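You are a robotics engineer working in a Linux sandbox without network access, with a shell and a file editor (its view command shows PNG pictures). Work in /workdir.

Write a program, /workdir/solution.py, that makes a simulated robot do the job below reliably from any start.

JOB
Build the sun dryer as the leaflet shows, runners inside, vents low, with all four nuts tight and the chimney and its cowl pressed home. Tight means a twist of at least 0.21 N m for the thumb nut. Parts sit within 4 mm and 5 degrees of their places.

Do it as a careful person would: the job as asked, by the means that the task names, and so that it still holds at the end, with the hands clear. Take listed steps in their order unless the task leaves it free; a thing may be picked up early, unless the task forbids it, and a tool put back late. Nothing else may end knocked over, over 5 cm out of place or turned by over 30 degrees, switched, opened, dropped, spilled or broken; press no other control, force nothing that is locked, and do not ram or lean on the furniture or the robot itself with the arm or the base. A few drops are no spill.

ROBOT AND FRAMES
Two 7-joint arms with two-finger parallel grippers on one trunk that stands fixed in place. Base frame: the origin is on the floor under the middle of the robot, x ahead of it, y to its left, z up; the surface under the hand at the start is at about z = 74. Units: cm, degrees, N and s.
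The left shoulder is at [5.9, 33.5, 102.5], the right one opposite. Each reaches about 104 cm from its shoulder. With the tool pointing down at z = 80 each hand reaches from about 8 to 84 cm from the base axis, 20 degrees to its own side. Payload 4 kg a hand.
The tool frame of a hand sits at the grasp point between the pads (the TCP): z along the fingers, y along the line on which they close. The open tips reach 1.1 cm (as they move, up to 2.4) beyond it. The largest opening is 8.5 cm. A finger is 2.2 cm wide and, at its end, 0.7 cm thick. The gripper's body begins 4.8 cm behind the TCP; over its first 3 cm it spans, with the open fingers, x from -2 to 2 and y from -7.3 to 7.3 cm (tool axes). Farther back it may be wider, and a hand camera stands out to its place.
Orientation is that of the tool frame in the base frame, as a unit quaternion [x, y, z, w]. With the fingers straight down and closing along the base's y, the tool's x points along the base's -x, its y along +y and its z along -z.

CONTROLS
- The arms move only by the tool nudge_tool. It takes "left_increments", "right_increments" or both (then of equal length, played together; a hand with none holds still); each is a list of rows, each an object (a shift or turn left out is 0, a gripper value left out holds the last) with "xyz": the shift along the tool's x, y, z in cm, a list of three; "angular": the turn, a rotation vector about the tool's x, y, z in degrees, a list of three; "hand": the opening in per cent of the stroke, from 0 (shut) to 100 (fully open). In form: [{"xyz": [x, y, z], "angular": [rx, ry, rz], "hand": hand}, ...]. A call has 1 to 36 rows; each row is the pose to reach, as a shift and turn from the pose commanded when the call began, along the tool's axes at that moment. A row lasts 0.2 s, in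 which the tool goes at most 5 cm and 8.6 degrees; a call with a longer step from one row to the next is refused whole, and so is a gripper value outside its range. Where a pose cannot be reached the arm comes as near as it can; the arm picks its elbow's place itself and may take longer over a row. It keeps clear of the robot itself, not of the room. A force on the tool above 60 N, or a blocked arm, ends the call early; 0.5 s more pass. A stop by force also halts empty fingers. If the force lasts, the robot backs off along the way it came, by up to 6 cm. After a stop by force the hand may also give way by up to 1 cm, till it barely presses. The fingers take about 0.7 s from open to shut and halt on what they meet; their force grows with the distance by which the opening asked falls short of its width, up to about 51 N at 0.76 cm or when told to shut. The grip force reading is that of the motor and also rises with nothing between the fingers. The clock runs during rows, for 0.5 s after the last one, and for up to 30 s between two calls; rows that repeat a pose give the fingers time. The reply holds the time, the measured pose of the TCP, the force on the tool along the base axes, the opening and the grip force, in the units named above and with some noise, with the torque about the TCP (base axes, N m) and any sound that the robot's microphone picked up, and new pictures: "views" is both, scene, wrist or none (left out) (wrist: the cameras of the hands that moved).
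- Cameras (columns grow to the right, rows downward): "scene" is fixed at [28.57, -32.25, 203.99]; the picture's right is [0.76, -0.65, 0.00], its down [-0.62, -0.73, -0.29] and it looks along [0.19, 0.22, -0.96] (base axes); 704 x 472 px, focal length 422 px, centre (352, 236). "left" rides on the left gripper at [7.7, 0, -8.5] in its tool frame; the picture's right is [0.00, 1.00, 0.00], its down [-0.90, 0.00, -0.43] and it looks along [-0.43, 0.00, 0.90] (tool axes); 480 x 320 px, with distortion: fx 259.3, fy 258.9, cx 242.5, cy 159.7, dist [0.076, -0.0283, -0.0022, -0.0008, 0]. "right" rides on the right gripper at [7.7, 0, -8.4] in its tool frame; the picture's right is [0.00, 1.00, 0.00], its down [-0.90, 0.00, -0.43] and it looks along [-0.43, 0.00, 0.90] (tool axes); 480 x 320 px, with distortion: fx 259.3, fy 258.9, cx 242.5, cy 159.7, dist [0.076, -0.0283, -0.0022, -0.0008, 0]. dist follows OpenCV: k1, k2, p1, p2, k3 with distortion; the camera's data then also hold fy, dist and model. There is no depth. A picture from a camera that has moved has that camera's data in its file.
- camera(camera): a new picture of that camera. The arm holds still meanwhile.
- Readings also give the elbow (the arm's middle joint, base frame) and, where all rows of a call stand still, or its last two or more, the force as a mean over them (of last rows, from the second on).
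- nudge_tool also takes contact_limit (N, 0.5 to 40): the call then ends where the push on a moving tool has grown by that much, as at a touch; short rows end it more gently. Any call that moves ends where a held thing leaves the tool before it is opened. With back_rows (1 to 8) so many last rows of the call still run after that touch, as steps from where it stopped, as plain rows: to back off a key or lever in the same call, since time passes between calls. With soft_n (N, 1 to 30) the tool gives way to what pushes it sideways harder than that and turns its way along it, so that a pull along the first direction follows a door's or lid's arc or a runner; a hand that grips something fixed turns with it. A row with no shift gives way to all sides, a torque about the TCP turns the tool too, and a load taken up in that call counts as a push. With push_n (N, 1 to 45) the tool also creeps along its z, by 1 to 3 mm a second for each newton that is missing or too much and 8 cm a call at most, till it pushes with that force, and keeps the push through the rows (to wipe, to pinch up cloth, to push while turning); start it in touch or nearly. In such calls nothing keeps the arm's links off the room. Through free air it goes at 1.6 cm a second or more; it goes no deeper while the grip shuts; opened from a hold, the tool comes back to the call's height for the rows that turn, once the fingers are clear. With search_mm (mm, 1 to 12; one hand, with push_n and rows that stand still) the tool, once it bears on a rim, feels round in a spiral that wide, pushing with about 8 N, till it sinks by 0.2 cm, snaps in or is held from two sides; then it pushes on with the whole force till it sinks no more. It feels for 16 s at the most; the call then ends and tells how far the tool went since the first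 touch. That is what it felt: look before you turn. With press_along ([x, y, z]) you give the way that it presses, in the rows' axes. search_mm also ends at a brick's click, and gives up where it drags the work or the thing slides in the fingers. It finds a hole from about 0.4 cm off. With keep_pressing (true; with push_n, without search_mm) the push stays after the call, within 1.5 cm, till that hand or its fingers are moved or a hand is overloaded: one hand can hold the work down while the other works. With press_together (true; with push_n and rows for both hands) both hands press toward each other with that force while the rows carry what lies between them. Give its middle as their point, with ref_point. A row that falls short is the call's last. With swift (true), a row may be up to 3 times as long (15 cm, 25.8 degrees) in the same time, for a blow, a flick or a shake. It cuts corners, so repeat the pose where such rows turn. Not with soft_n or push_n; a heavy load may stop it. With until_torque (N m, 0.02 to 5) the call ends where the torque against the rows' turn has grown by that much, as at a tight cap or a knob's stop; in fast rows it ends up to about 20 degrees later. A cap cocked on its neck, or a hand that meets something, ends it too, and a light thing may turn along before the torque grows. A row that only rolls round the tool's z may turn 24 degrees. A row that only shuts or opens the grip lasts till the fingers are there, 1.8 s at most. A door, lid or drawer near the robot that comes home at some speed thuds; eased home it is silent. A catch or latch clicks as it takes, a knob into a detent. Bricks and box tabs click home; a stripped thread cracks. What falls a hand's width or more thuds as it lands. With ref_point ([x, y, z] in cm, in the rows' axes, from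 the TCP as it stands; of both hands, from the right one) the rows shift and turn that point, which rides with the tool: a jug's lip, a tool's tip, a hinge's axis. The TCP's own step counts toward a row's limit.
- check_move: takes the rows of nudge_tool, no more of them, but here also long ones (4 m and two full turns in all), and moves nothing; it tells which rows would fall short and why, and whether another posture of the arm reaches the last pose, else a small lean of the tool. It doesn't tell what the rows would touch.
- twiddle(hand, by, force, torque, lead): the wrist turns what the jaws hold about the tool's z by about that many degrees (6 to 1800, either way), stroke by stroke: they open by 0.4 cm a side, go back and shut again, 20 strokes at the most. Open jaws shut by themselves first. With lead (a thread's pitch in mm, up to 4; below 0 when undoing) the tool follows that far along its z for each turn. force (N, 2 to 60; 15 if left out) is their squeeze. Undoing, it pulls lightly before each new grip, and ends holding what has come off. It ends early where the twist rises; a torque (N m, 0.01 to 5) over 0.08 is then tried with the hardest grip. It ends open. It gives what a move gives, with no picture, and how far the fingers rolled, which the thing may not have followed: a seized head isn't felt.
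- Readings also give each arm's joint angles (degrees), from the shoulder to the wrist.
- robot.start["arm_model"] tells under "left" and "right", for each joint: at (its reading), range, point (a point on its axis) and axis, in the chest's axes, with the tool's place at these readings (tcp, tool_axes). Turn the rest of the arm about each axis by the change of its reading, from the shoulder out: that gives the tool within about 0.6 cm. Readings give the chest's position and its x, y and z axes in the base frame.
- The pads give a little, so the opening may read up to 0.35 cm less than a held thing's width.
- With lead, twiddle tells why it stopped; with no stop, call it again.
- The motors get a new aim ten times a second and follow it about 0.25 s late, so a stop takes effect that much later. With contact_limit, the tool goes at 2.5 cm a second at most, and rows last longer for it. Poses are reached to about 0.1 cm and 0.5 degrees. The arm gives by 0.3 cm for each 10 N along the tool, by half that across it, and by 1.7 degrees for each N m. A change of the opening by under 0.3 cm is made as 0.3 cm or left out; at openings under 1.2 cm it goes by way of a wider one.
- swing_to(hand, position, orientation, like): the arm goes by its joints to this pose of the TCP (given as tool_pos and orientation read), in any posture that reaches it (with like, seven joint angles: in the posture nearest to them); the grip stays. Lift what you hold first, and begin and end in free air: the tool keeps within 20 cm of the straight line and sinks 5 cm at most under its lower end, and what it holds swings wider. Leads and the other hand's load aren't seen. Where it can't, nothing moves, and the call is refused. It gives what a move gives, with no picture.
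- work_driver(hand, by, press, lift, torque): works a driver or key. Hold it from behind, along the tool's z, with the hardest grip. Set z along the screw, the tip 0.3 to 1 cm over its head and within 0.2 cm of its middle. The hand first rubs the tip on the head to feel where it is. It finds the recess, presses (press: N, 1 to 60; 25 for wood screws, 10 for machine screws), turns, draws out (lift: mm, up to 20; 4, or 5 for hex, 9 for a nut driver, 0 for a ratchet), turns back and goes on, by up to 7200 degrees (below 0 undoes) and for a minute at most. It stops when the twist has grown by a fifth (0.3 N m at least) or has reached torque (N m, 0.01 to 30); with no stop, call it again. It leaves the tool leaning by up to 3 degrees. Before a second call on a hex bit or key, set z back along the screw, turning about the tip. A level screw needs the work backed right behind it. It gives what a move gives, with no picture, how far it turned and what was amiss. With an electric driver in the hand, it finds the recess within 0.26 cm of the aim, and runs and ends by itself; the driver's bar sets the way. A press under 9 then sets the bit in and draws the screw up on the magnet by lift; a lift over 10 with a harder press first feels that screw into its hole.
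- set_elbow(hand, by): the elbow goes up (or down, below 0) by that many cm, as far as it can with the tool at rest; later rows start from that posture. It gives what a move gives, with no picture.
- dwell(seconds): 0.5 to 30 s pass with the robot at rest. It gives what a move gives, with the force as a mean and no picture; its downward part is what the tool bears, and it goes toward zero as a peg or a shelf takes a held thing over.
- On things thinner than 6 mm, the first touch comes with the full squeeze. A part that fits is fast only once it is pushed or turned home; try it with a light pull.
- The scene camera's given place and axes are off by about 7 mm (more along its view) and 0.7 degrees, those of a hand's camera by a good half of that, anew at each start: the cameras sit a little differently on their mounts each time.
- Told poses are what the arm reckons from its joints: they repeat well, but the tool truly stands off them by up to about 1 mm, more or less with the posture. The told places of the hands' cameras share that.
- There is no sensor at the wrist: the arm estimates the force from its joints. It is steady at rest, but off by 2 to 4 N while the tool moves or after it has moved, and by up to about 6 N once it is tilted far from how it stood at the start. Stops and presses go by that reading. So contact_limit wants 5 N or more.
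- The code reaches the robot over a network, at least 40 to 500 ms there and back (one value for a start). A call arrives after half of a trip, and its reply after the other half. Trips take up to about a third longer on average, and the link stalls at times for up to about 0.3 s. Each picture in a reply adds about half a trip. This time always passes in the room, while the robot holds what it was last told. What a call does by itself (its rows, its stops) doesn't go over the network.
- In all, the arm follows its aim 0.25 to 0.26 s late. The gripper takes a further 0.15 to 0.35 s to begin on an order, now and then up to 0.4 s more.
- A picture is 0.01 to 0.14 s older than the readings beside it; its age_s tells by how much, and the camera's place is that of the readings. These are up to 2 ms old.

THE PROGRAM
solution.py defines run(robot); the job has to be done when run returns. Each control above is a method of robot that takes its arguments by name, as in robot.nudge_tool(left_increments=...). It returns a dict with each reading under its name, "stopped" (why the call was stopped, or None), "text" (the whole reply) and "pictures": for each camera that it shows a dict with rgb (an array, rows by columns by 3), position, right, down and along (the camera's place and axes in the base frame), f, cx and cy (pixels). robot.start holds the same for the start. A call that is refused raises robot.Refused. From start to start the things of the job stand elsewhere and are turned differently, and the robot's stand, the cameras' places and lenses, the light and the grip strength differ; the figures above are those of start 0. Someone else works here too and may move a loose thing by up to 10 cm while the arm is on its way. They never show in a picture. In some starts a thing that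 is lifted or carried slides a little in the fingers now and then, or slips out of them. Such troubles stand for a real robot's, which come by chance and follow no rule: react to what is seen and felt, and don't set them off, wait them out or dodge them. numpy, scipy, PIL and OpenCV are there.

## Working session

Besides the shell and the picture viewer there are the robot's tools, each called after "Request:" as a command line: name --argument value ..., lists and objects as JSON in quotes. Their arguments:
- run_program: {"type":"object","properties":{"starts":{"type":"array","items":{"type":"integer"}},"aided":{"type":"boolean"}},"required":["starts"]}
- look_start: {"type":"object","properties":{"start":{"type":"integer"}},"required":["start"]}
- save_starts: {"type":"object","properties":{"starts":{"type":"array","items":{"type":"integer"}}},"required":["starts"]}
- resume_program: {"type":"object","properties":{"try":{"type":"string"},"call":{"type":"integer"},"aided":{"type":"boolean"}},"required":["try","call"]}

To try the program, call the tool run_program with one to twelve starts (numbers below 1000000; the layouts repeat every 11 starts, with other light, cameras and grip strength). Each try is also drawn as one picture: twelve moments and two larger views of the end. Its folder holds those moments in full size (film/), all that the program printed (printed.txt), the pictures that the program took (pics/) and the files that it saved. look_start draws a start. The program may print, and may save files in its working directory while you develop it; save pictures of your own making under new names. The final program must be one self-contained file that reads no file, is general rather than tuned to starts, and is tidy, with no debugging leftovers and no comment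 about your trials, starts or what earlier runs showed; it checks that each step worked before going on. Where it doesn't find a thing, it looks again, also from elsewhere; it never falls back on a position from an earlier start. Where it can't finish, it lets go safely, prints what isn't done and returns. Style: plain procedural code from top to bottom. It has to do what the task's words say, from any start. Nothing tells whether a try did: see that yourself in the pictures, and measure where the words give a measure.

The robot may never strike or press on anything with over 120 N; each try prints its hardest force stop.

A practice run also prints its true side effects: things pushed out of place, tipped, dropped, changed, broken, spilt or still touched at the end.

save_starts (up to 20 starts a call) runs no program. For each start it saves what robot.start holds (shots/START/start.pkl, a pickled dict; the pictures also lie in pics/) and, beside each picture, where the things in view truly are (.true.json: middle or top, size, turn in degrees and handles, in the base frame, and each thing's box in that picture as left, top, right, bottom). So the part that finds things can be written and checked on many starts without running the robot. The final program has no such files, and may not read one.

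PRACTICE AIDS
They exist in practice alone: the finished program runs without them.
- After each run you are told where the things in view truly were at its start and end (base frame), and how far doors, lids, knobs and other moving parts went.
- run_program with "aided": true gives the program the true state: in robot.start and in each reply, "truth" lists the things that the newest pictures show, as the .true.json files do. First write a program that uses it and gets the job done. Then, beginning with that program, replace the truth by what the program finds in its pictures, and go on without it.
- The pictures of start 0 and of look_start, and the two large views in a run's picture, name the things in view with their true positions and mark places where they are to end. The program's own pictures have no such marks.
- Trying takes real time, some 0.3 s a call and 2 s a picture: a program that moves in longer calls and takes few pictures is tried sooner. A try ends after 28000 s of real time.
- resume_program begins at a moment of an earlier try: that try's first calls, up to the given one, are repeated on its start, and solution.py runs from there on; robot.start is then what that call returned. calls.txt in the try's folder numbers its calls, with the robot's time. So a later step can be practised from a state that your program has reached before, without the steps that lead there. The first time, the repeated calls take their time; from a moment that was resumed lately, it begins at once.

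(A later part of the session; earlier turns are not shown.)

```bash
cd /workdir; cat dev/src/70_handling.py
```

```text
# ---------------------------------------------------------------- taking

EIGHT_WAYS = [turn(Z, yaw)[:3, 0] for yaw in range(0, 360, 45)]
# For each part: the points to grip, the lines along which to close, its width there and how deep the tips may go.
GRIPS = {
    "post": ([(0, 0, 9.2)], [X, Y, -X, -Y], 2.4, (1.5, 0.9)),
    "end wall": ([(x, 0, 9.7) for x in (0, -3, 3)], [Y, -Y], 0.6, (1.6, 1.0, 0.2)),
    "vented wall": ([(x, 0, 9.7) for x in (0, -3, 3)], [Y, -Y], 0.6, (1.6, 1.0, 0.2)),
    "heat plate": ([(0, 0, 1.7)], [Y, -Y], 0.6, (1.15, 0.85, 0.55)),
    "screen": ([(0, y, 1.9) for y in (0, -2, 2)], [X, -X], 1.4, (1.3, 0.9)),
    "lid": ([(0, 0, 2.7)], [Y, -Y], 1.55, (1.15, 0.85, 0.55)),
    "nut": ([(0, 0, 1.05)], EIGHT_WAYS, 2.7, (0.65, 0.4, 0.15)),
    "chimney": ([(0, 0, 4.0), (0, 0, 5.6)], EIGHT_WAYS, 3.2, (1.1, 0.7)),
    "cowl": ([(0, 0, 2.8)], EIGHT_WAYS, 4.8, (1.0, 0.7)),
    "thermometer": ([(0, 0, 2.7)], EIGHT_WAYS, 4.0, (0.5,)),
}
SPARE = 1.5  # how much wider than a part the fingers open
WALL_LEAN = 5  # walls have play in their rack; leaning them toward the robot brings them within reach


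@functools.cache
def grasps(kind):
    """Tool poses in the part's frame at which the open fingers do not touch it, each with a penalty."""
    points, lines, width, depths = GRIPS[kind]
    tilts = range(-180, 180, 15) if kind == "nut" else range(-100, 101, 10) if kind in ("post", "chimney") else range(-50, 51, 10)
    result = []
    for (i, point), line, tilt, (j, depth) in itertools.product(enumerate(points), lines, tilts, enumerate(depths)):
        grasp = shift(point) @ turn(line, tilt) @ frame(0 * Z, -Z, np.cross(line, -Z)) @ shift(0, 0, depth - finger_tip(width))
        if gap_between(grasp, hand_shape(width + 0.7), np.eye(4), SHAPES[kind]) > 0.2:
            result.append((grasp, 0.5 * (i > 0) + 0.4 * j))
    return result


def slant(pose):
    return angle(pose[:3, 2], -Z)


def as_taken(thing):
    """The pose that the fingers aim for. In a rack that is the thing set straight, its top staying where it is."""
    pose, top = thing["pose"], shift(0, 0, WALL_HEIGHT)
    if "rack" not in thing:
        return pose
    lean = -np.sign(pose[0, 1]) * np.tan(np.radians(WALL_LEAN)) * (thing["kind"] != "post")
    return frame((pose @ top)[:3, 3], Z + lean * pose[:3, 1] * [1, 1, 0], pose[:3, 0]) @ inv(top)


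def pick_cost(hand, pose, grasp):
    pick = pose @ grasp
    if slant(pick) > 56 or abs(pick[2, 1]) > 0.15:
        return np.inf
    return (slant(pick) / 30) ** 2 + strain(hand, [pick, shift(-4, 0, 4) @ pick]) if strain(hand, [shift(-1, 0, 3) @ pick]) < np.inf else np.inf


def crosses(hand, pose):
    """Whether the arm would be in the way of the other one at this pose, even with that one parked."""
    joints, _ = best_posture(OTHER[hand], shift(parking_place(OTHER[hand])) @ DOWN)
    return room_from_other_arm(hand, best_posture(hand, pose)[0], joints) < 6


def transfer(thing, targets, rise, steepest):
    """The best way to take the thing and lower it onto one of the targets, as (cost, hand, grasp, target); or None."""
    pose, width = as_taken(thing), GRIPS[thing["kind"]][2] + SPARE
    options = []
    for hand, (grasp, penalty) in itertools.product(HANDS, grasps(thing["kind"])):
        places = [(target, target @ grasp) for target in targets if (target @ grasp)[2, 2] < -np.cos(np.radians(steepest))]
        cost = penalty + pick_cost(hand, pose, grasp) if places else np.inf
        cost += 2 * sum(side == hand and apart(tried, grasp)[1] < 25 for side, tried in thing.get("failed", ()))
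        for target, place in places if cost < np.inf else ():
            total = cost + (slant(place) / (0.4 * max(steepest, 50))) ** 2 + strain(hand, [place, raised(place, rise)])
            if total < np.inf and abs(place[2, 1]) < 0.15:
                rolls = [best_posture(hand, end)[0][6] for end in (pose @ grasp, place)]
                total += (abs(rolls[0] - reading(hand, "joint angles")[6]) + abs(rolls[1] - rolls[0])) / 300
                options.append((total, hand, grasp, target))
    best = None
    for total, hand, grasp, target in sorted(options, key=lambda option: option[0]):
        if best and total > best[0]:
            break
        if crosses(hand, pose @ grasp) or crosses(hand, target @ grasp):
            continue
        room = min(max(room_beside(hand, thing, pose @ grasp))[0], clearance(hand, target @ grasp, width, ignore=[thing]))
        room = min([room] + [clearance(hand, raised(pose @ grasp, up), width, ignore=[thing]) - 0.3 for up in (5, 8, 11, 14) if room > 0.12])
        if room > 0.12 and (not best or total + 4 * max(0, 0.6 - room) < best[0]):
            best = total + 4 * max(0, 0.6 - room), hand, grasp, target
    return best


def room_beside(hand, thing, pose):
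    """The room that the open fingers have as they come down round the thing, for a few sideways offsets."""
    width = GRIPS[thing["kind"]][2] + SPARE
    for offset in (0, 0.25, -0.25, 0.5, -0.5):
        room = min(clearance(hand, raised(pose @ shift(0, offset, 0), lift), width, ignore=[thing]) for lift in (0, 2))
        yield min(room, SPARE / 2 - abs(offset)), offset
        if room > SPARE / 2 - abs(offset):
            break


def look_before_grasp(hand, thing, grasp):
    """Hovers over the grasp and takes a shot."""
    pick = as_taken(thing) @ grasp
    hover, _ = overhead(hand, pick, pick[2, 3] + (12 if thing["kind"] in FLAT_PARTS else 7), None)
    if hover is None:
        raise Trouble(f"the {thing['kind']} is out of reach")
    roomy = (width for width in (FULL_OPENING, 6.5) if all(clearance(hand, raised(hover, up), width) > 1.5 for up in (0, 4, 8)))
    travel(hand, hover, next(roomy, GRIPS[thing["kind"]][2] + SPARE))
    return photo(hand)


def grip(hand, thing, grasp):
    """Closes the fingers on the thing, which has just been measured."""
    width = GRIPS[thing["kind"]][2]
    aim = as_taken(thing)
    goal = shift((thing["pose"] - aim)[:3, 3] * [1, 1, 0]) @ aim @ grasp
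    down = aim @ grasp @ shift(0, max(room_beside(hand, thing, aim @ grasp))[1], 0)
    way_in = aim[:3, 2] if "rack" in thing else Z
    move(hand, shift(3.4 * way_in) @ down, step=1.5, width=width + SPARE)
    if move(hand, down, step=0.45, contact_limit=9):
        move(hand, shift(4 * way_in) @ tool_pose(hand))
        raise Trouble(f"the fingers met something on their way to the {thing['kind']}")
    if apart(tool_pose(hand), goal)[0] > 0.12:
        move(hand, goal, step=0.3)
    off = inv(tool_pose(hand)) @ goal
    gripped = set_opening(hand, 0)
    if not width - 0.5 < gripped < width + 0.3:
        set_opening(hand, width + SPARE)
        move(hand, shift(4 * way_in) @ tool_pose(hand))
        raise Trouble(f"the fingers closed to {gripped} cm on the {thing['kind']}")
    thing.update(hand=hand, pose=twist(untwist(off) * [1, 0, 1, 0, 1, 0]) @ inv(grasp), gripped=gripped)


def draw_rack_nearer(wall):
    """If the other walls are hard to reach, slides and turns their rack a little by the wall that is held."""
    rack, hand = wall["rack"], wall["hand"]
    load = [thing for thing in S["things"] if thing.get("rack") is rack and thing is not wall] + [rack]
    if len(load) < 2 or rack.get("drawn"):
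        return
    centre, choices = rack["pose"][:3, 3], []
    for pull, yaw in itertools.product((0, 1.5, 3), range(-20, 21, 5)):
        moves = [shift(centre - share * pull * X) @ turn(Z, share * yaw) @ shift(-centre) for share in (0.5, 1)]
        last = as_taken({**load[-2], "pose": shift(0.7, 0, 0) @ moves[1] @ load[-2]["pose"]})
        cost = min(pick_cost(side, last, grasp) + penalty for side in HANDS for grasp, penalty in grasps(load[-2]["kind"]))
        cost += (pull > 0 or yaw != 0) * (2 + pull / 4 + abs(yaw) / 20) + 0.2 * strain(hand, [step @ tool_pose(hand) for step in moves])
        choices.append((cost, moves))
    for cost, moves in sorted(choices, key=lambda choice: choice[0]):
        if cost == np.inf or np.allclose(moves[1], np.eye(4)):
            return
        if all(gap_between(step @ where(a), a["shape"], where(b), b["shape"]) > 0.8
               for step in moves for a in load + [wall] for b in without(S["things"], load + [wall])):
            before = tool_pose(hand)
            move(hand, moves[1] @ before, step=0.25, degrees=1.2, contact_limit=15)
            for thing in load:
                thing.update(pose=tool_pose(hand) @ inv(before) @ thing["pose"], drawn=True)
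            return


def lift(thing):
    racked = "rack" in thing
    if racked and thing["kind"] != "post":
        draw_rack_nearer(thing)
    thing["taken from"] = where(thing), thing.pop("rack", None)
    move(thing["hand"], shift(3.6 * (where(thing)[:3, 2] if racked else Z)) @ tool_pose(thing["hand"]), step=0.9)
    check_grip(thing)


def still_held(thing):
    return abs(opening_of(thing["hand"]) - thing["gripped"]) < 0.3


def check_grip(thing):
    if not still_held(thing):
        raise Trouble(f"the {thing['kind']} has left the fingers")


def find_again(thing, shots=()):
    """Finds a loose thing anew, with its rack if it stands in one; forgets it if it is nowhere near."""
    row = [other for other in S["things"] if "rack" in thing and other.get("rack") is thing["rack"]]
    if not (row and search_near(row, shots)):
        thing.pop("rack", None)
        if not search_near([thing], shots):
            S["things"] = without(S["things"], [thing])


def pick_up(thing, hand, grasp):
    """Measures the thing from close by and, if it is where it was taken to be, grips and lifts it."""
    thing["failed"] = thing.get("failed", []) + [(hand, grasp)]
    shots, expected = [look_before_grasp(hand, thing, grasp)], thing["pose"]
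    measure(shots, thing)
    log('pre-grasp',thing['kind'],thing['seen'],thing['shown'],untwist(inv(expected)@thing['pose'])*K6)
    if thing["seen"] < 0.65:
        thing["pose"] = expected
        shots += filter(None, [look_at([thing], middle_of([thing]), [hand], (22, 30), (45, 60), shots)])
        measure(shots, thing)
        log('second look',thing['seen'],thing['shown'],untwist(inv(expected)@thing['pose'])*K6)
        if thing["seen"] < 0.6:
            thing["pose"] = expected
            find_again(thing, shots)
            raise Trouble(f"the {thing['kind']} was not where it had been")
        look_before_grasp(hand, thing, grasp)
    if pick_cost(hand, as_taken(thing), grasp) == np.inf or apart(thing["pose"], expected)[1] > 45:
        raise Trouble(f"the {thing['kind']} has to be taken in another way")
    grip(hand, thing, grasp)
    thing["failed"].pop()
    lift(thing)


def free_spots():
    """Spots on the table with room all round, those near the middle of the hands' common reach first."""
    spots = np.array([(x, y, S["table"] + 0.5) for x in range(32, 66, 3) for y in range(-50, 36, 3)])
    room = np.min([distances(apply(inv(where(thing)), spots), thing["shape"]["bounds"]) for thing in S["things"]], 0)
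    spots = [spot for spot, gap in zip(spots, room) if gap > 7 and inside_table(spot) > 6]
    return sorted(spots, key=lambda spot: np.linalg.norm(spot[:2] - (45, 0)))


def relay(thing, targets, rise, steepest):
    """Lays a part on a free spot from where it can be taken to one of the targets; a nut upside down goes on its side."""
    kind = thing["kind"]
    halfway = kind == "nut" and tipped(thing) > 112
    rest = lying(kind, 90 if halfway else REST_TILTS.get(kind, (0,))[0])
    for spot in free_spots()[:60:4]:
        rests = [shift(spot * [1, 1, 0]) @ turn(Z, yaw) @ rest for yaw in range(0, 360, 45)]
        rests = [pose for pose in rests if halfway or transfer({**thing, "pose": pose, "failed": ()}, targets, rise, steepest)]
        if way := rests and transfer(thing, rests, 3, 56):
            _, hand, grasp, rest = way
            log('RELAY',kind,hand,spot,slant(as_taken(thing)@grasp),slant(rest@grasp))
            pick_up(thing, hand, grasp)
            travel(hand, raised(rest @ inv(thing["pose"]), 2))
            check_grip(thing)
            set_down(thing)
            return
    raise Trouble(f"there is no way to take the {kind} to its place")


def set_down(thing):
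    """Lowers the thing till it rests on something and lets it go."""
    lowest = apply(where(thing), thing["shape"]["points"])[:, 2].min()
    move(thing["hand"], raised(tool_pose(thing["hand"]), S["table"] - lowest - 0.1), step=0.3, contact_limit=6)
    let_go(thing)


def withdraw(hand, width):
    set_opening(hand, width)
    move(hand, shift(-2 * tool_pose(hand)[:3, 2] + 3 * Z) @ tool_pose(hand), step=1.5)


def let_go(thing):
    hand = thing["hand"]
    thing.update(pose=where(thing), hand=None)
    withdraw(hand, GRIPS[thing["kind"]][2] + SPARE)
```

```bash
cd /workdir; cat dev/src/75_placing.py dev/src/80_steps.py
```

```text
# ---------------------------------------------------------------- placing

HOVER = 3.0  # how far over its entry a part is held to be measured
IN_FINGERS = (0.3, 0.02, 0.3, 0.15, 2, 0.15)
DRYER = (0.1, 0.1, 0.04, 0.05, 0.05, 0.3)
SEATED = 0.25  # how far above its place a part may end
PROUD = {"nut": 0.55, "chimney": 0.2, "cowl": 0.15}  # how far above it these rest till they are turned or pressed home
NUT_TORQUE, NUT_TIGHT, THREAD_PITCH, PRESS_FORCE = 0.4, 0.28, 0.1, 45


def built():
    return [thing for thing in S["things"] if thing.get("placed")]


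def follow_slide(shots, thing):
    """Finds how the thing sits in the fingers, even if it has slid or turned in them."""
    pads = shift(0, 0, finger_tip(thing["gripped"]) - 1)
    others = without(S["things"], [thing])
    trials = []
    for x, z, pitch in itertools.product((0, -0.7, 0.7), (0, 0.7), (0, -5, 5, -11, 11)):
        trials.append({**thing, "pose": shift(x, 0, z) @ pads @ turn(Y, pitch) @ inv(pads) @ thing["pose"]})
        fit(shots, [([trials[-1]], IN_FINGERS)], others, (10, 7, 4, 3, 2, 1.5))
        if trials[0]["seen"] > 0.75:
            break
    thing.update(max(trials, key=lambda trial: trial["seen"] + 0.08 * (trial is trials[0])))


def measure_dryer(shots, groups):
    """Measures where the dryer stands, as the first shot's hand reckons it, together with other groups of things."""
    fit(shots, [(built(), DRYER)] + groups, S["things"], (8, 6, 4, 3, 2, 1.5), (0.1, 0.1, 0.1, 0.2, 0.2, 0.2))
    if share_seen(built()) < 0.4:
        log('dryer seen',share_seen(built()))
        search_near(built(), shots)
        raise Trouble("the dryer was not where it had been")


def measure_in_hand(thing, host, target):
    """Measures how the thing sits in the fingers and where the dryer stands, with the other hand looking on."""
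    hand = thing["hand"]
    shots = [photo(hand)]
    if thing["kind"] != "nut":
        middle = (middle_of([thing]) + target[:3, 3]) / 2
        shots += filter(None, [look_at([thing, host], middle, [OTHER[hand]], dips=(25, 40, 55), taken=thing.get("watched", ()))])
        thing["watched"] = thing.get("watched", []) + shots[1:]
    check_grip(thing)
    inner = [part for part in built() if part["kind"] in ("heat plate", "screen")]
    for shot in shots:
        shot["disregard"] = built() if shot is shots[0] and len(shots) > 1 and thing["kind"] in FLAT_PARTS else inner
    log('' if (before:=(thing["pose"], host["pose"])) else '',end='')
    follow_slide(shots, thing)
    measure_dryer(shots, [([thing], IN_FINGERS)] + [([host], (0.05, 0.05, 0.03, 0.3, 0.3, 0.2))] * (host is not S["base"]))
    log('in hand',len(shots),'%.2f'%thing['seen'],thing['shown'],untwist(thing['pose']@inv(before[0]))*K6,'host %.2f all %.2f'%(host['seen'],share_seen(built())),untwist(inv(before[1])@host['pose'])*K6)


def height_over(thing, target):
    return (where(thing) - target)[2, 3]


def press(hand, force, rows=2, **options):
    down = tool_pose(hand)[:3, :3].T @ -Z
    return command("nudge_tool", **{hand + "_increments": [{}] * rows}, push_n=force, press_along=down.tolist(), **options)


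def lower(thing, target, entry):
    """Lowers the thing into its place; a small one feels for the way in if it catches."""
    hand = thing["hand"]
    goal = target @ inv(thing["pose"])
    caught = move(hand, raised(goal, entry + 0.5), step=0.5, contact_limit=9)
    caught = caught or move(hand, raised(goal, max(entry - 0.7, 0.1)), step=0.2, contact_limit=7)
    caught = caught or move(hand, raised(goal, -0.1), step=0.5, contact_limit=9)
    check_grip(thing)
    log('lowered',caught,untwist(inv(target)@where(thing))*K6)
    if height_over(thing, target) > SEATED and thing["kind"] in ("post", *SMALL_PARTS):
        press(hand, 14, search_mm=3)
        log('searched',untwist(inv(target)@where(thing))*K6)
    if height_over(thing, target) > SEATED:
        move(hand, raised(tool_pose(hand), entry + HOVER - height_over(thing, target)), step=1.0)
        raise Trouble(f"the {thing['kind']} did not go in")


def confirm(thing, target, hand):
    """Checks in a picture or two that the thing, let go, sits in its place; it then counts as built in."""
    shots = [photo(hand)]
    for _ in range(2):
        thing["pose"] = target @ turn(Z, heading(inv(target) @ thing["pose"]))
        fit(shots, [([thing], (0.2, 0.2, 0.2, 1, 1, 2))], S["things"], (6, 4, 3, 2, 1.5))
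        log('placed %.2f'%thing['seen'],thing['shown'],untwist(inv(target)@where(thing))*K6)
        if thing["seen"] > 0.5 and np.abs(thing["pose"] - target)[:3, 3].max() < 0.35 and tipped(thing) < 3:
            thing.update(placed=True, pose=frame(np.r_[thing["pose"][:2, 3], target[2, 3]], Z, thing["pose"][:3, 0]))
            return
        shots += filter(None, [look_at([thing], middle_of([thing]), [hand], (22, 30), (45, 60), shots)])
    raise Trouble(f"the {thing['kind']} does not sit right")


def reach_down(point, width):
    """Brings the better placed hand, fingers down, to where its finger tips are at the point. Gives that hand."""
    options = []
    for hand, yaw in itertools.product(HANDS, range(0, 360, 30)):
        pose = shift(point + finger_tip(width) * Z) @ turn(Z, yaw) @ DOWN
        cost = strain(hand, [pose, raised(pose, -3)])
        if cost < np.inf and not crosses(hand, pose):
            roll = best_posture(hand, pose)[0][6] - reading(hand, "joint angles")[6]
            options.append((cost + apart(pose, tool_pose(hand))[0] / 20 + abs(roll) / 90, hand, pose))
    if not options:
        raise Trouble("the place is out of reach from above")
    _, hand, pose = min(options, key=lambda option: option[0])
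    if not parked(OTHER[hand]):
        park(OTHER[hand])
    travel(hand, pose, width)
    return hand


def twist_borne(hand):
    """Grips hard, turns on a little and gives the twist that this takes."""
    idle = command("dwell", seconds=0.5)[hand + "_wrist_torque"][2]
    set_opening(hand, 0)
    return command("nudge_tool", **{hand + "_increments": [{"angular": [0, 0, 3]}] * 4})[hand + "_wrist_torque"][2] - idle


def spin_nut(hand, nut, degrees):
    """Turns the nut by up to so many degrees and keeps count of them. Gives the reason if it stopped early."""
    sign = int(np.sign(degrees))
    reply = command("twiddle", hand=hand, by=degrees, lead=10 * sign * THREAD_PITCH, torque=NUT_TORQUE if sign > 0 else 2 * NUT_TORQUE)
    nut["turned"] = nut.get("turned", 0) + sign * abs(reply["fingers rolled"])
    return reply["stopped"]


def tighten(nut):
    """Turns a nut that has been set on its stud, from straight above, till it bears the twist."""
    width = GRIPS["nut"][2]
    hand = reach_down(nut["pose"][:3, 3] + 4 * Z, width + SPARE)
    measure_dryer([photo(hand)], [([nut], (0.1, 0.1, 0.1, 0.1, 0.1, 20))])
    log('nut seen %.2f'%nut['seen'],nut['pose'][:3,3])
    goal = frame(nut["pose"][:3, 3] + (0.45 + finger_tip(width)) * Z, -Z, tool_pose(hand)[:3, 0])
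    if move(hand, goal, step=0.45, contact_limit=9):
        withdraw(hand, width + SPARE)
        raise Trouble("the fingers met something on their way to the nut")
    for _ in range(6):
        stopped = spin_nut(hand, nut, 1080)
        if opening_of(hand) < width - 0.5:
            nut.update(placed=False, turned=0)
            break
        if stopped and twist_borne(hand) > NUT_TIGHT:
            if nut["turned"] > 0.6 * 360 * nut["proud"] / THREAD_PITCH:
                nut["pose"] = raised(frame(nut["pose"][:3, 3], Z, tool_pose(hand)[:3, 0]), -nut.pop("proud"))
                break
            spin_nut(hand, nut, -360)  # it bound too early, so it sits askew on the thread
    withdraw(hand, width + SPARE)
    if "proud" in nut:
        raise Trouble("the nut did not come tight")


def press_home(thing):
    """Presses on a push fit from above, with a finger on either side of its middle, till it is heard to snap in."""
    if "snap" not in S["heard"]:
        top = apply(thing["pose"], thing["shape"]["points"])[:, 2].max()
        hand = reach_down(np.r_[thing["pose"][:2, 3], top + 2.5], 2.1)
        above = tool_pose(hand)
        if not move(hand, raised(above, -4.5), step=0.3, contact_limit=6):
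            thing["placed"] = False
        elif "snap" not in S["heard"]:
            press(hand, PRESS_FORCE, rows=8)
        follow(hand, [above, raised(above, 3)])
    if "snap" not in S["heard"]:
        raise Trouble(f"the {thing['kind']} did not snap in")
    thing["pose"] = raised(thing["pose"], -thing.pop("proud"))


# ---------------------------------------------------------------- the job

def corner_places(z):
    return [shift(SOCKET_X * x, SOCKET_Y * y, z) @ turn(Z, 90 * i) for i, (x, y) in enumerate(CORNERS)]


# The leaflet's steps: the part, what takes it, its places on that, and how far it goes in.
STEPS = (
    ("post", "base", corner_places(0), TENON),
    ("end wall", "base", [shift(SOCKET_X * x, 0, 0) @ turn(Z, 90 * x) for x in (1, -1)], WALL_HEIGHT),
    ("vented wall", "base", [shift(0, SOCKET_Y * y, 0) for y in (1, -1)], WALL_HEIGHT),
    ("heat plate", "base", [np.eye(4)], WALL_HEIGHT),
    ("screen", "base", [shift(0, 0, RUNNER_TOP)], WALL_HEIGHT - RUNNER_TOP),
    ("screen", "base", [shift(0, 0, RUNNER_TOP + SCREEN_HEIGHT)], WALL_HEIGHT - RUNNER_TOP - SCREEN_HEIGHT),
    ("lid", "base", [shift(0, 0, WALL_HEIGHT)], STUD),
    ("nut", "base", corner_places(WALL_HEIGHT + LID_THICKNESS), STUD - LID_THICKNESS),
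    ("chimney", "lid", [shift(LID_HOLES, 0, LID_THICKNESS)], SPIGOT),
    ("thermometer", "lid", [shift(-LID_HOLES, 0, LID_THICKNESS - STEM)], STEM),
    ("cowl", "chimney", [shift(0, 0, CHIMNEY_HEIGHT - PLUG)], PLUG),
)
REPEATS = {"post": 360, "end wall": 360, "vented wall": 180, "heat plate": 180, "screen": 180, "lid": 360}  # the rest are round
STEEPEST = {"post": 95, "nut": 32, "chimney": 95, "cowl": 22, "thermometer": 32}  # how far the hand may lean as it puts these in
TRIES = 6


def loose(kind):
    return [thing for thing in S["things"] if thing["kind"] == kind and not thing.get("placed")]


def fetch(kind, host, spins, rise):
    """Gets a part of this kind into a hand, in such a way that it can go to one of these places on the host."""
    targets, steepest = [host["pose"] @ spin for spin in spins], STEEPEST.get(kind, 55)
    for _ in range(4):
        if not loose(kind) and not search_table(kind):
            raise Trouble(f"no {kind} is to be found")
        parts = loose(kind)[:1 if "wall" in kind else None]
        ways = [(way, part) for part in parts if (way := transfer(part, targets, rise, steepest))]
        if ways:
            (_, hand, grasp, target), thing = min(ways, key=lambda choice: choice[0][0])
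            log('PLAN',kind,hand,'%.1f slant %.0f %.0f'%(_,slant(as_taken(thing)@grasp),slant(target@grasp)))
            thing["bound for"] = inv(host["pose"]) @ target
            pick_up(thing, hand, grasp)
            return thing
        relay(min(parts, key=tipped), targets, rise, steepest)
    raise Trouble(f"the {kind} cannot be taken to its place")


def install(kind, host, places, entry):
    """Puts a part of this kind into one of the places."""
    proud = PROUD.get(kind, 0)
    spins = [raised(place, proud) @ turn(Z, yaw) for place in places for yaw in range(0, 360, REPEATS.get(kind, 45))]
    thing = next((part for part in loose(kind) if part.get("hand")), None) or fetch(kind, host, spins, entry + HOVER)
    hand, place = thing["hand"], thing["bound for"]
    travel(hand, raised(host["pose"] @ place @ inv(thing["pose"]), entry - proud + HOVER))
    measure_in_hand(thing, host, host["pose"] @ place)
    S["heard"] = ""
    lower(thing, host["pose"] @ place, entry - proud)
    let_go(thing)
    confirm(thing, host["pose"] @ place, hand)
    if proud:
        thing["proud"] = proud


def take_stock():
    """After a trouble: notes where a thing that has left the fingers should be, and looks for it there."""
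    for hand in HANDS:
        thing = held(hand)
        if thing and not still_held(thing):
            pose, (old_pose, rack) = where(thing), thing["taken from"]
            thing.update(hand=None, pose=old_pose, **({"rack": rack} if rack else {}))
            if np.linalg.norm((pose - old_pose)[:2, 3]) > 2:
                thing.pop("rack", None)
                thing["pose"] = shift(*pose[:2, 3], 0) @ turn(Z, heading(pose)) @ lying(thing["kind"], REST_TILTS.get(thing["kind"], (0,))[0])
                find_again(thing)


def vacant(kind, host, places):
    taken = [thing["pose"] for thing in built() if thing["kind"] == kind and "proud" not in thing]
    return [place for place in places if all(apart(host["pose"] @ place, pose)[0] > 1.5 for pose in taken)]


def advance(kind, host, places, entry):
    """Turns or presses home the part that was put in last, if it needs that; else puts in the next one."""
    take_stock()
    unfinished = [thing for thing in built() if "proud" in thing]
    if not unfinished:
        install(kind, host, vacant(kind, host, places), entry)
    elif kind == "nut":
        tighten(unfinished[0])
    else:
        press_home(unfinished[0])


def build(steps):
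    """Does the steps in their order, as far as it can. Gives the parts that are not built in."""
    for number, (kind, host_kind, places, entry) in enumerate(steps):
        host, failures = next(thing for thing in built() if thing["kind"] == host_kind), 0
        while vacant(kind, host, places):
            try:
                advance(kind, host, places, entry)
            except Trouble as trouble:
                print(trouble)
                log('TROUBLE',trouble)
                failures += 1
                if failures == TRIES + len(places):
                    return [kind] * len(vacant(kind, host, places)) + [later[0] for later in steps[number + 1:] for _ in later[2]]
        log('STEP DONE',kind); checkpoint(str(number+len(STEPS)-len(steps)+1))
    return []


def put_away(hand):
    """Sets down what the hand still holds, where it came from, and takes the hand clear of everything."""
    thing = held(hand)
    try:
        if thing and still_held(thing):
            goal = thing["taken from"][0] @ inv(thing["pose"])
            travel(hand, raised(goal, 4))
            move(hand, goal, step=0.4, contact_limit=7)
            let_go(thing)
        park(hand)
    except Trouble as trouble:
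        print(trouble)


def run(robot):
    begin(robot)
    missing = [step[0] for step in STEPS for _ in step[2]]
    for _ in range(2):
        try:
            survey()
        except Trouble as trouble:
            print(trouble)
        else:
            log('SURVEY DONE'); inventory(); checkpoint('0')
            missing = build(STEPS)
            break
    for hand in HANDS:
        put_away(hand)
    print("Not built in: " + ", ".join(missing) if missing else "The sun dryer is built.")
```

```bash
cd /workdir; cat dev/src/30_models.py dev/src/45_search.py
```

```text
# ---------------------------------------------------------------- the hand and the kit

FULL_OPENING = 8.5
DOWN = turn(Y, 180)  # fingers straight down, the camera on the side of -x
SOCKET_X, SOCKET_Y = 13.2, 9.2
CORNERS = ((-1, -1), (1, -1), (1, 1), (-1, 1))
BASE_HEIGHT, WALL_HEIGHT, RUNNER_TOP, SCREEN_HEIGHT, LID_THICKNESS, LID_HOLES = 2.4, 11.0, 4.4, 2.8, 1.2, 7.8
TENON, STUD, SPIGOT, CHIMNEY_HEIGHT, PLUG, STEM = 1.7, 2.3, 1.0, 7.5, 1.2, 2.0


def finger_tip(width):
    """How far the finger tips reach beyond the TCP; they swing forward as they close."""
    return 2.4 + 5.7 * (np.sqrt(1 - (width / 11.4 - 0.1) ** 2) - 1)


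def hand_shape(width, with_wrist=True):
    return rounded_hand_shape(round(float(width), 1), with_wrist)


@functools.cache
def rounded_hand_shape(width, with_wrist):
    tip, gap = finger_tip(width), width / 2
    rows = [solid(-2, 2, -4.3, 4.3, -9, -4.8)]
    for y0, y1, half, z0, z1 in ((gap, gap + 0.7, 1.1, tip - 4, tip), (gap + 0.6, gap + 1.3, 0.8, tip - 4, tip - 0.6),
                                 (gap + 0.1, gap + 3.2, 1.4, tip - 5.5, tip - 3.3),
                                 (max(gap - 1, 0.1), gap + 3.4, 1.95, tip - 8, tip - 4.3),
                                 (0, max(gap + 3.2, 6.4), 1.95, -9.5, tip - 6.3)):
        rows += [solid(-half, half, y0, y1, z0, z1), solid(-half, half, -y1, -y0, z0, z1)]
    if with_wrist:
        rows += [disc(3.9, -15, -8.5), disc(4.7, -35, -14), solid(3, 10.3, -1.8, 1.8, -12.5, -7.3), solid(3, 8.5, -4.8, 4.8, -18.5, -14)]
    return shape(([], rows))


def base_shape():
    sockets = [(opening(np.array(rectangle(-0.7, 0.7, -0.7, 0.7)) + (SOCKET_X * x, SOCKET_Y * y), 0, 0.25), []) for x, y in CORNERS]
    return shape(box(-15.5, 15.5, -11.5, 11.5, -2.0, 0, DARK, 0.7), *sockets)


def post_shape():
    """The origin is at the shoulder; the grooves face +x and +y."""
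    side, groove, floor = 1.2, 0.34, 0.6
    outline = [(-side, -side), (side, -side), (side, -groove), (floor, -groove), (floor, groove), (side, groove),
               (side, side), (groove, side), (groove, floor), (-groove, floor), (-groove, side), (-side, side)]
    return shape((prism(outline, 0, WALL_HEIGHT, 0.4), [solid(-side, side, -side, side, 0, WALL_HEIGHT, LIGHT)]),
                 ([], [solid(-0.68, 0.68, -0.68, 0.68, -TENON, 0)]),
                 cylinder(0.265, WALL_HEIGHT, WALL_HEIGHT + STUD - 0.1, count=8))


def screen_shape():
    fields = [(opening(rectangle(x0, x1, -7, 7), SCREEN_HEIGHT), []) for x0, x1 in ((-11.5, -0.7), (0.7, 11.5))]
    bars = [solid(*bar, 0, SCREEN_HEIGHT, LIGHT) for bar in ((-12.7, 12.7, -7.8, -7), (-12.7, 12.7, 7, 7.8), (-12.7, -11.5, -7, 7),
                                                            (-0.7, 0.7, -7, 7), (11.5, 12.7, -7, 7))]
    return shape((prism(rectangle(-12.7, 12.7, -7.8, 7.8), 0, SCREEN_HEIGHT), bars + [solid(-11.5, 11.5, -7, 7, 0, 0.2)]), *fields)


def lid_shape():
    top = LID_THICKNESS
    rims = opening(rectangle(-11.8, 11.8, -7.62, -2.6), top) + opening(rectangle(-11.8, 11.8, 2.6, 7.62), top)
    rims += ring(1.52, top, Z, LID_HOLES, hole=True) + ring(0.28, top, Z, -LID_HOLES, hole=True, count=10)
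    for x, y in CORNERS:
        rims += ring(0.4, top, Z, SOCKET_X * x, SOCKET_Y * y, hole=True, count=12)
    bars = [solid(*bar, 0, top, DARK) for bar in ((-15, 15, -10.8, -7.6), (-15, 15, 7.6, 10.8), (-15, -11.8, -7.6, 7.6),
                                                  (11.8, 15, -7.6, 7.6), (-11.8, 6.4, -2.6, 2.6), (9.2, 11.8, -2.6, 2.6))]
    return shape((prism(rectangle(-15, 15, -10.8, 10.8), 0, top) + rims, bars + [solid(-11.8, 11.8, -7.6, 7.6, 0.05, top - 0.2)]),
                 box(-2.78, 2.78, -0.78, 0.78, top, 3.7, LIGHT))


def nut_shape():
    """The origin is under the boss; flats face x and y."""
    rims = ring(0.3, 1.7, Z, hole=True, count=10) + ring(0.3, 0, -Z, hole=True, count=10)
    return shape((prism(polygon(1.46, 8), 0.4, 1.7, 0.28) + rims, [disc(1.35, 0.4, 1.7, RED)]),
                 cylinder(0.8, 0, 0.4, RED, count=16))


SHAPES = {
    "base": base_shape(),
    "post": post_shape(),
    "end wall": shape(box(-8.5, 8.5, -0.31, 0.31, 0, WALL_HEIGHT, LIGHT), box(-7, 7, 0.3, 1.08, RUNNER_TOP - 1, RUNNER_TOP, DARK)),
    "vented wall": shape(box(-12.5, 12.5, -0.31, 0.31, 0, WALL_HEIGHT, LIGHT)),
    "heat plate": shape(box(-11.86, 11.86, -8.7, 8.7, 0, 0.2, BLACK), box(-3.48, 3.48, -0.3, 0.3, 0.2, 2.8, BLACK)),
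    "screen": screen_shape(),
    "lid": lid_shape(),
    "nut": nut_shape(),
    "chimney": shape(cylinder(1.6, 0.4, CHIMNEY_HEIGHT, BLACK), cylinder(1.88, 0, 0.4, BLACK, 0.12), cylinder(1.5, -SPIGOT, 0, BLACK)),
    "cowl": shape((ring(2.4, 3.15, Z, hole=True, count=40), [disc(2.4, 2.25, 3.1), disc(2.4, 3.1, 3.15, WHITE), disc(1.2, 3.15, 3.7, WHITE),
                                                            disc(0.3, 3.7, 4.3, WHITE), disc(1.6, PLUG, 2.25), disc(1.3, 0, PLUG)])),
    "thermometer": shape((ring(1.82, 3.45, Z, hole=True, count=40), [disc(2, STEM, 3.3), disc(1.82, 3.3, 3.45, WHITE)]),
                         cylinder(0.2, 0, STEM, step=0.4, count=4)),
    "post rack": shape(box(-3, 3, -11, 11, 0, 2.6, DARK)),
    "wall rack": shape(box(-7, 7, -6.8, 6.8, 0, 3.4, DARK)),
    "nut stand": shape(box(-10, 10, -2.2, 2.2, 0, 1.2, DARK), ([], [solid(x - 0.2, x + 0.2, -0.2, 0.2, 1.2, 2.0) for x in (-7.2, -2.4, 2.4, 7.2)])),
    "block": shape(box(-3, 3, -3, 3, 0, 2.0, DARK)),
    "leaflet": shape((edge((0, -21, 0), (0, 21, 0), -X, 0 * Z, 1) + [row for y in (-21, 21) for row in edge((0, y, 0), (10.2, y, 27.9), -X, 0 * Z, 1)],
                      [solid(0, 1.6, -21, 21, 0, 0.3, WHITE)] + [solid(0.364 * z, 12, -21, 21, z, z + 4) for z in range(0, 28, 4)])),
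}
TOPS = {"base": 0, "heat plate": 0.2, "screen": 0.2, "lid": LID_THICKNESS, "nut stand": 1.2, "block": 2.0}  # what others may lie on
FLAT_PARTS = ("heat plate", "screen", "lid")
SMALL_PARTS = ("nut", "chimney", "cowl", "thermometer")
REST_TILTS = {"nut": (0, 180, 90), "chimney": (92, 0), "thermometer": (0, 47), "post": (90,)}  # how things come to lie


def make_thing(kind, pose):
    return {"kind": kind, "shape": SHAPES[kind], "pose": pose}


# ---------------------------------------------------------------- searching in pictures

CELL = 0.4
WORK_AREA = (20, 100, -88, 60)


def colour_classes(shot):
    """Each pixel's colour, judged against the green of the table; -1 where a hand is in the way."""
    if "colours" not in shot:
        rgb = cv2.GaussianBlur(shot["rgb"], (0, 0), 0.7)[::2, ::2] + 1
        green = (rgb[..., 1] > 1.12 * rgb[..., 0]) & (rgb[..., 1] > 1.08 * rgb[..., 2])
        if green.mean() > 0.08:
            S["green"][shot["hand"]] = np.median(rgb[green], 0)
        tone = np.log(rgb / S["green"][shot["hand"]])
        warm, yellow, bright = tone[..., 0] - tone[..., 1], tone[..., 1] - tone[..., 2], tone.mean(2)
        grey = (warm > 0.15) & (warm < 0.36) & (yellow < -0.1)
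        colours = np.select([(warm > 0.85) & (bright > -1.4), grey & (bright < -0.15), grey, warm < 0.36, yellow > 1.6 * (warm - 0.46)],
                            [RED, BLACK, WHITE, PLAIN, LIGHT], DARK)
        fx, fy, cx, cy, *distortion = shot["lens"]
        pixels = 2.0 * np.indices(colours.shape)[::-1].reshape(2, -1).T + 0.5
        rays = cv2.undistortPoints(pixels[:, None], np.array([[fx, 0, cx], [0, fy, cy], [0, 0, 1]]), np.array(distortion))[:, 0]
        shot["far"] = apply(eye_pose(shot), 90 * np.c_[rays, np.ones(len(rays))]).reshape(rgb.shape)
        covered = hidden(shot, shot["far"][::2, ::2].reshape(-1, 3), []).reshape(colours[::2, ::2].shape)
        shot["colours"] = np.where(np.kron(ndimage.binary_dilation(covered), np.ones((2, 2))), -1, colours)
    return shot["colours"]


def unexplained(shot, colour, known):
    """Two layers: the pixels of this colour that no known thing accounts for, and the pixels that have a say."""
    colours = colour_classes(shot)
    left_over = colours == colour
    for thing in known:
        solids, back = thing["shape"]["solids"], inv(pose_in(shot, thing))
        solids = solids[np.isin(solids[:, 7], (colour, PLAIN))]
        if len(solids):
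            left_over[left_over] = ~blocked(apply(back, shot["far"][left_over]), apply(back, eye_pose(shot)[:3, 3]), solids, 0.4)
    return np.stack([left_over, left_over | ((colours != colour) & (colours >= 0))], -1).astype(np.float32)


def evidence(shots, layers, grid, height):
    """For each cell of the grid, how well the shots agree that the colour is there at that height."""
    points = np.concatenate([grid, np.full(grid.shape[:2] + (1,), height)], -1)
    total = np.zeros(grid.shape, np.float32)
    for shot, layer in zip(shots, layers):
        total += cv2.remap(layer, project(shot, points).astype(np.float32) / 2, None, cv2.INTER_LINEAR)
    return ((total[..., 0] + 0.05) / (total[..., 1] + 0.1)) ** 2


def cells(x0, x1, y0, y1):
    return np.stack(np.meshgrid(np.arange(x0, x1, CELL), np.arange(y0, y1, CELL)), -1)


def find_table(shots):
    """The outline of the green table top."""
    grid = cells(*WORK_AREA)
    green = evidence(shots, [unexplained(shot, PLAIN, []) for shot in shots], grid, S["table"]) > 0.8
    S["table top"] = cv2.convexHull(grid[ndimage.binary_opening(green, np.ones((7, 7)))].astype(np.float32))


def inside_table(point):
    return cv2.pointPolygonTest(S["table top"], (float(point[0]), float(point[1])), True)


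def matches(shots, group, known, area, yaws, count):
    """The likeliest ways in which a rigid group may have been slid over the table, by its main colour, with scores."""
    coloured = np.array([row for thing in group for row in thing["shape"]["solids"] if row[7] != PLAIN])
    colour = np.bincount(coloured[:, 7].astype(int), coloured[:, 3:6].prod(1)).argmax()
    bodies = [(thing["pose"], thing["shape"]["solids"][thing["shape"]["solids"][:, 7] == colour]) for thing in group]
    spots = np.vstack([apply(pose, corners(row)) for pose, solids in bodies for row in solids])
    middle = (spots.min(0) + spots.max(0))[:2] / 2
    half = int((np.linalg.norm(spots[:, :2] - middle, axis=1).max() + 2.5) / CELL)
    own = CELL * np.stack(np.meshgrid(*2 * [np.arange(-half, half + 1)]), -1) + middle
    heights = np.linspace(min(spots[:, 2].max(), S["table"] + 14) - 0.1, spots[:, 2].min() + 0.1, 2 + min(12, int(np.ptp(spots[:, 2]))))
    slices = [np.any([distances(apply(inv(pose), np.c_[own.reshape(-1, 2), np.full(own.size // 2, z)]), solids) < 0.1
                      for pose, solids in bodies], 0) for z in heights]
    wide = np.flatnonzero(np.sum(slices, 1) > 0.6 * np.sum(slices, 1).max())
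    layers = [unexplained(shot, colour, known) for shot in shots]
    grid = cells(*(np.array(area) + half * CELL * np.array([-1, 1, -1, 1])))
    sections = []
    for i in wide[np.unique(np.linspace(0, 0.7 * len(wide), 3).astype(int))]:
        body = slices[i].reshape(own.shape[:2])
        filled = body | (ndimage.binary_closing(body, np.ones((9, 9))) & (body.sum() * CELL ** 2 > 30))
        outside = ndimage.distance_transform_edt(~filled) * CELL
        band = (outside > 0.7) & (outside < 2)
        sections.append((evidence(shots, layers, grid, heights[i]), (body / body.sum() - band / band.sum()).astype(np.float32)))
    scores = [np.mean([cv2.filter2D(seen, -1, cv2.warpAffine(pattern, cv2.getRotationMatrix2D((half, half), -yaw, 1), pattern.shape))
                       for seen, pattern in sections], 0)[half:-half, half:-half] for yaw in yaws]
    best, best_yaw, grid = np.max(scores, 0), np.array(yaws)[np.argmax(scores, 0)], grid[half:-half, half:-half]
    found = []
    while len(found) < count and best.max() > max([0.15] + [0.6 * score for _, score in found]):
        cell = np.unravel_index(best.argmax(), best.shape)
        if inside_table(grid[cell]) > -0.5:
            found.append((shift(*grid[cell], 0) @ turn(Z, best_yaw[cell]) @ shift(*-middle, 0), float(best[cell])))
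        best[np.linalg.norm(grid - grid[cell], axis=2) < 2.5] = -1
    return found


def lying(kind, tilt, floor=0.0):
    """The pose in which a thing of this kind touches the table, or a floor above it, tipped by so many degrees."""
    pose = turn(Y, tilt)
    return raised(pose, S["table"] + floor - apply(pose, SHAPES[kind]["points"])[:, 2].min())


def tipped(thing):
    return angle(where(thing)[:3, 2], Z)


def on_its_side(thing):
    return 20 < tipped(thing) < 160


def variants(thing):
    """The poses of the thing that its colours do not tell from the one that it has."""
    if "rack" in thing and thing["kind"] != "post":
        return [thing["pose"] @ turn(X, lean) for lean in (0, -3.5, 3.5, -7, 7)]
    pivot = shift(apply(thing["pose"], thing["shape"]["bounds"][0, :3]))
    spins = range(0, 360, {"post": 90, "lid": 180, "leaflet": 180}.get(thing["kind"], 360))
    ends = (0, 180) if on_its_side(thing) else (0,)
    return [pivot @ turn(Z, yaw) @ inv(pivot) @ thing["pose"] @ turn(Z, spin) for yaw in ends for spin in spins]


def play_of(thing):
    """How far a thing that has been found may be from where it is taken to be."""
    if thing["kind"] in SMALL_PARTS:
        return 0.7, 0.7, 0.01, 0.3, 0.3, 20
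    return (0.4, 0.4, 0.005, 1.5, 1.5, 3) if "rack" in thing else (1, 1, 0.005, 0.1, 0.1, 4)


def measure(shots, thing, reaches=(7, 5, 3, 2, 1.5)):
    """Fits a thing on the table to the shots, in each of its variants. Gives the share of its outline that was seen."""
    trials = [{**thing, "pose": pose} for pose in variants(thing)]
    for trial in trials:
        fit(shots, [([trial], play_of(thing))], without(S["things"], [thing]), reaches)
    thing.update(max(trials, key=lambda trial: trial["seen"] + 0.05 * (trial is trials[0])))
    return thing["seen"]


def floors(area):
    """The heights above the table at which a thing may lie within the area."""
    heights = {0.0}
    for thing in S["things"]:
        pose, bounds = where(thing), thing["shape"]["bounds"][0]
        middle, half = apply(pose, bounds[:3])[:2], (np.abs(pose[:3, :3]) @ bounds[3:6])[:2]
        if thing["kind"] in TOPS and (middle + half > area[::2]).all() and (middle - half < area[1::2]).all():
            heights.add(round(pose[2, 3] + TOPS[thing["kind"]] - S["table"], 1))
    return sorted(heights)


def supported(thing):
    """Whether the table or a known thing lies right under the thing."""
    points = apply(thing["pose"], thing["shape"]["points"])
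    under = np.r_[points.mean(0)[:2], points[:, 2].min() - 0.1][None]
    return under[0, 2] < S["table"] + 0.2 or any(distances(apply(inv(where(other)), under), other["shape"]["solids"])[0] < 0.4 for other in S["things"])


def locate(shots, group, area=WORK_AREA, count=3):
    """Searches the area for a group of things and gives them the poses that fit best. Says whether they were found."""
    everything, known = S["things"], without(S["things"], group)
    S["things"] = known
    kind = group[0]["kind"]
    if len(group) > 1:
        rests = [[thing["pose"] for thing in group]]
    else:
        heights = floors(area) if area != WORK_AREA else [0, TOPS["nut stand"]][:1 + (kind == "nut")]
        rests = [[lying(kind, tilt, floor)] for floor in heights for tilt in REST_TILTS.get(kind, (0,))]
    best = (0, None)
    for poses in rests:
        start = [{**thing, "pose": pose} for thing, pose in zip(group, poses)]
        yaws = range(0, 360, 4) if kind not in SMALL_PARTS else range(0, 360, 12) if on_its_side(start[0]) else [0]
        for move, score in matches(shots, start, known, area, yaws, count):
            trial = [{**thing, "pose": move @ thing["pose"]} for thing in start]
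            if len(trial) > 1:
                fit(shots, [(trial, (1, 1, 0.005, 0.1, 0.1, 4))], known, (9, 7, 5, 3, 2, 1.5))
                if not trial[0].get("placed"):
                    fit(shots, [([thing], (0.1, 0.1, 0.005, 2, 2, 0.5)) for thing in trial], known, (4, 3, 2, 1.5))
            else:
                measure(shots, trial[0], (9, 7, 5, 3, 2, 1.5))
            overlap = min(gap_between(a["pose"], a["shape"], where(b), b["shape"]) for a in trial for b in known)
            merit = share_seen(trial) + 0.5 * score + min(overlap + 0.6, 0)
            if len(trial) > 1 or supported(trial[0]):
                best = max(best, (merit, trial), key=lambda choice: choice[0])
    S["things"] = everything
    if best[0] > 0.75:
        for thing, trial in zip(group, best[1]):
            thing.update(trial, merit=best[0])
    return best[0] > 0.75
```

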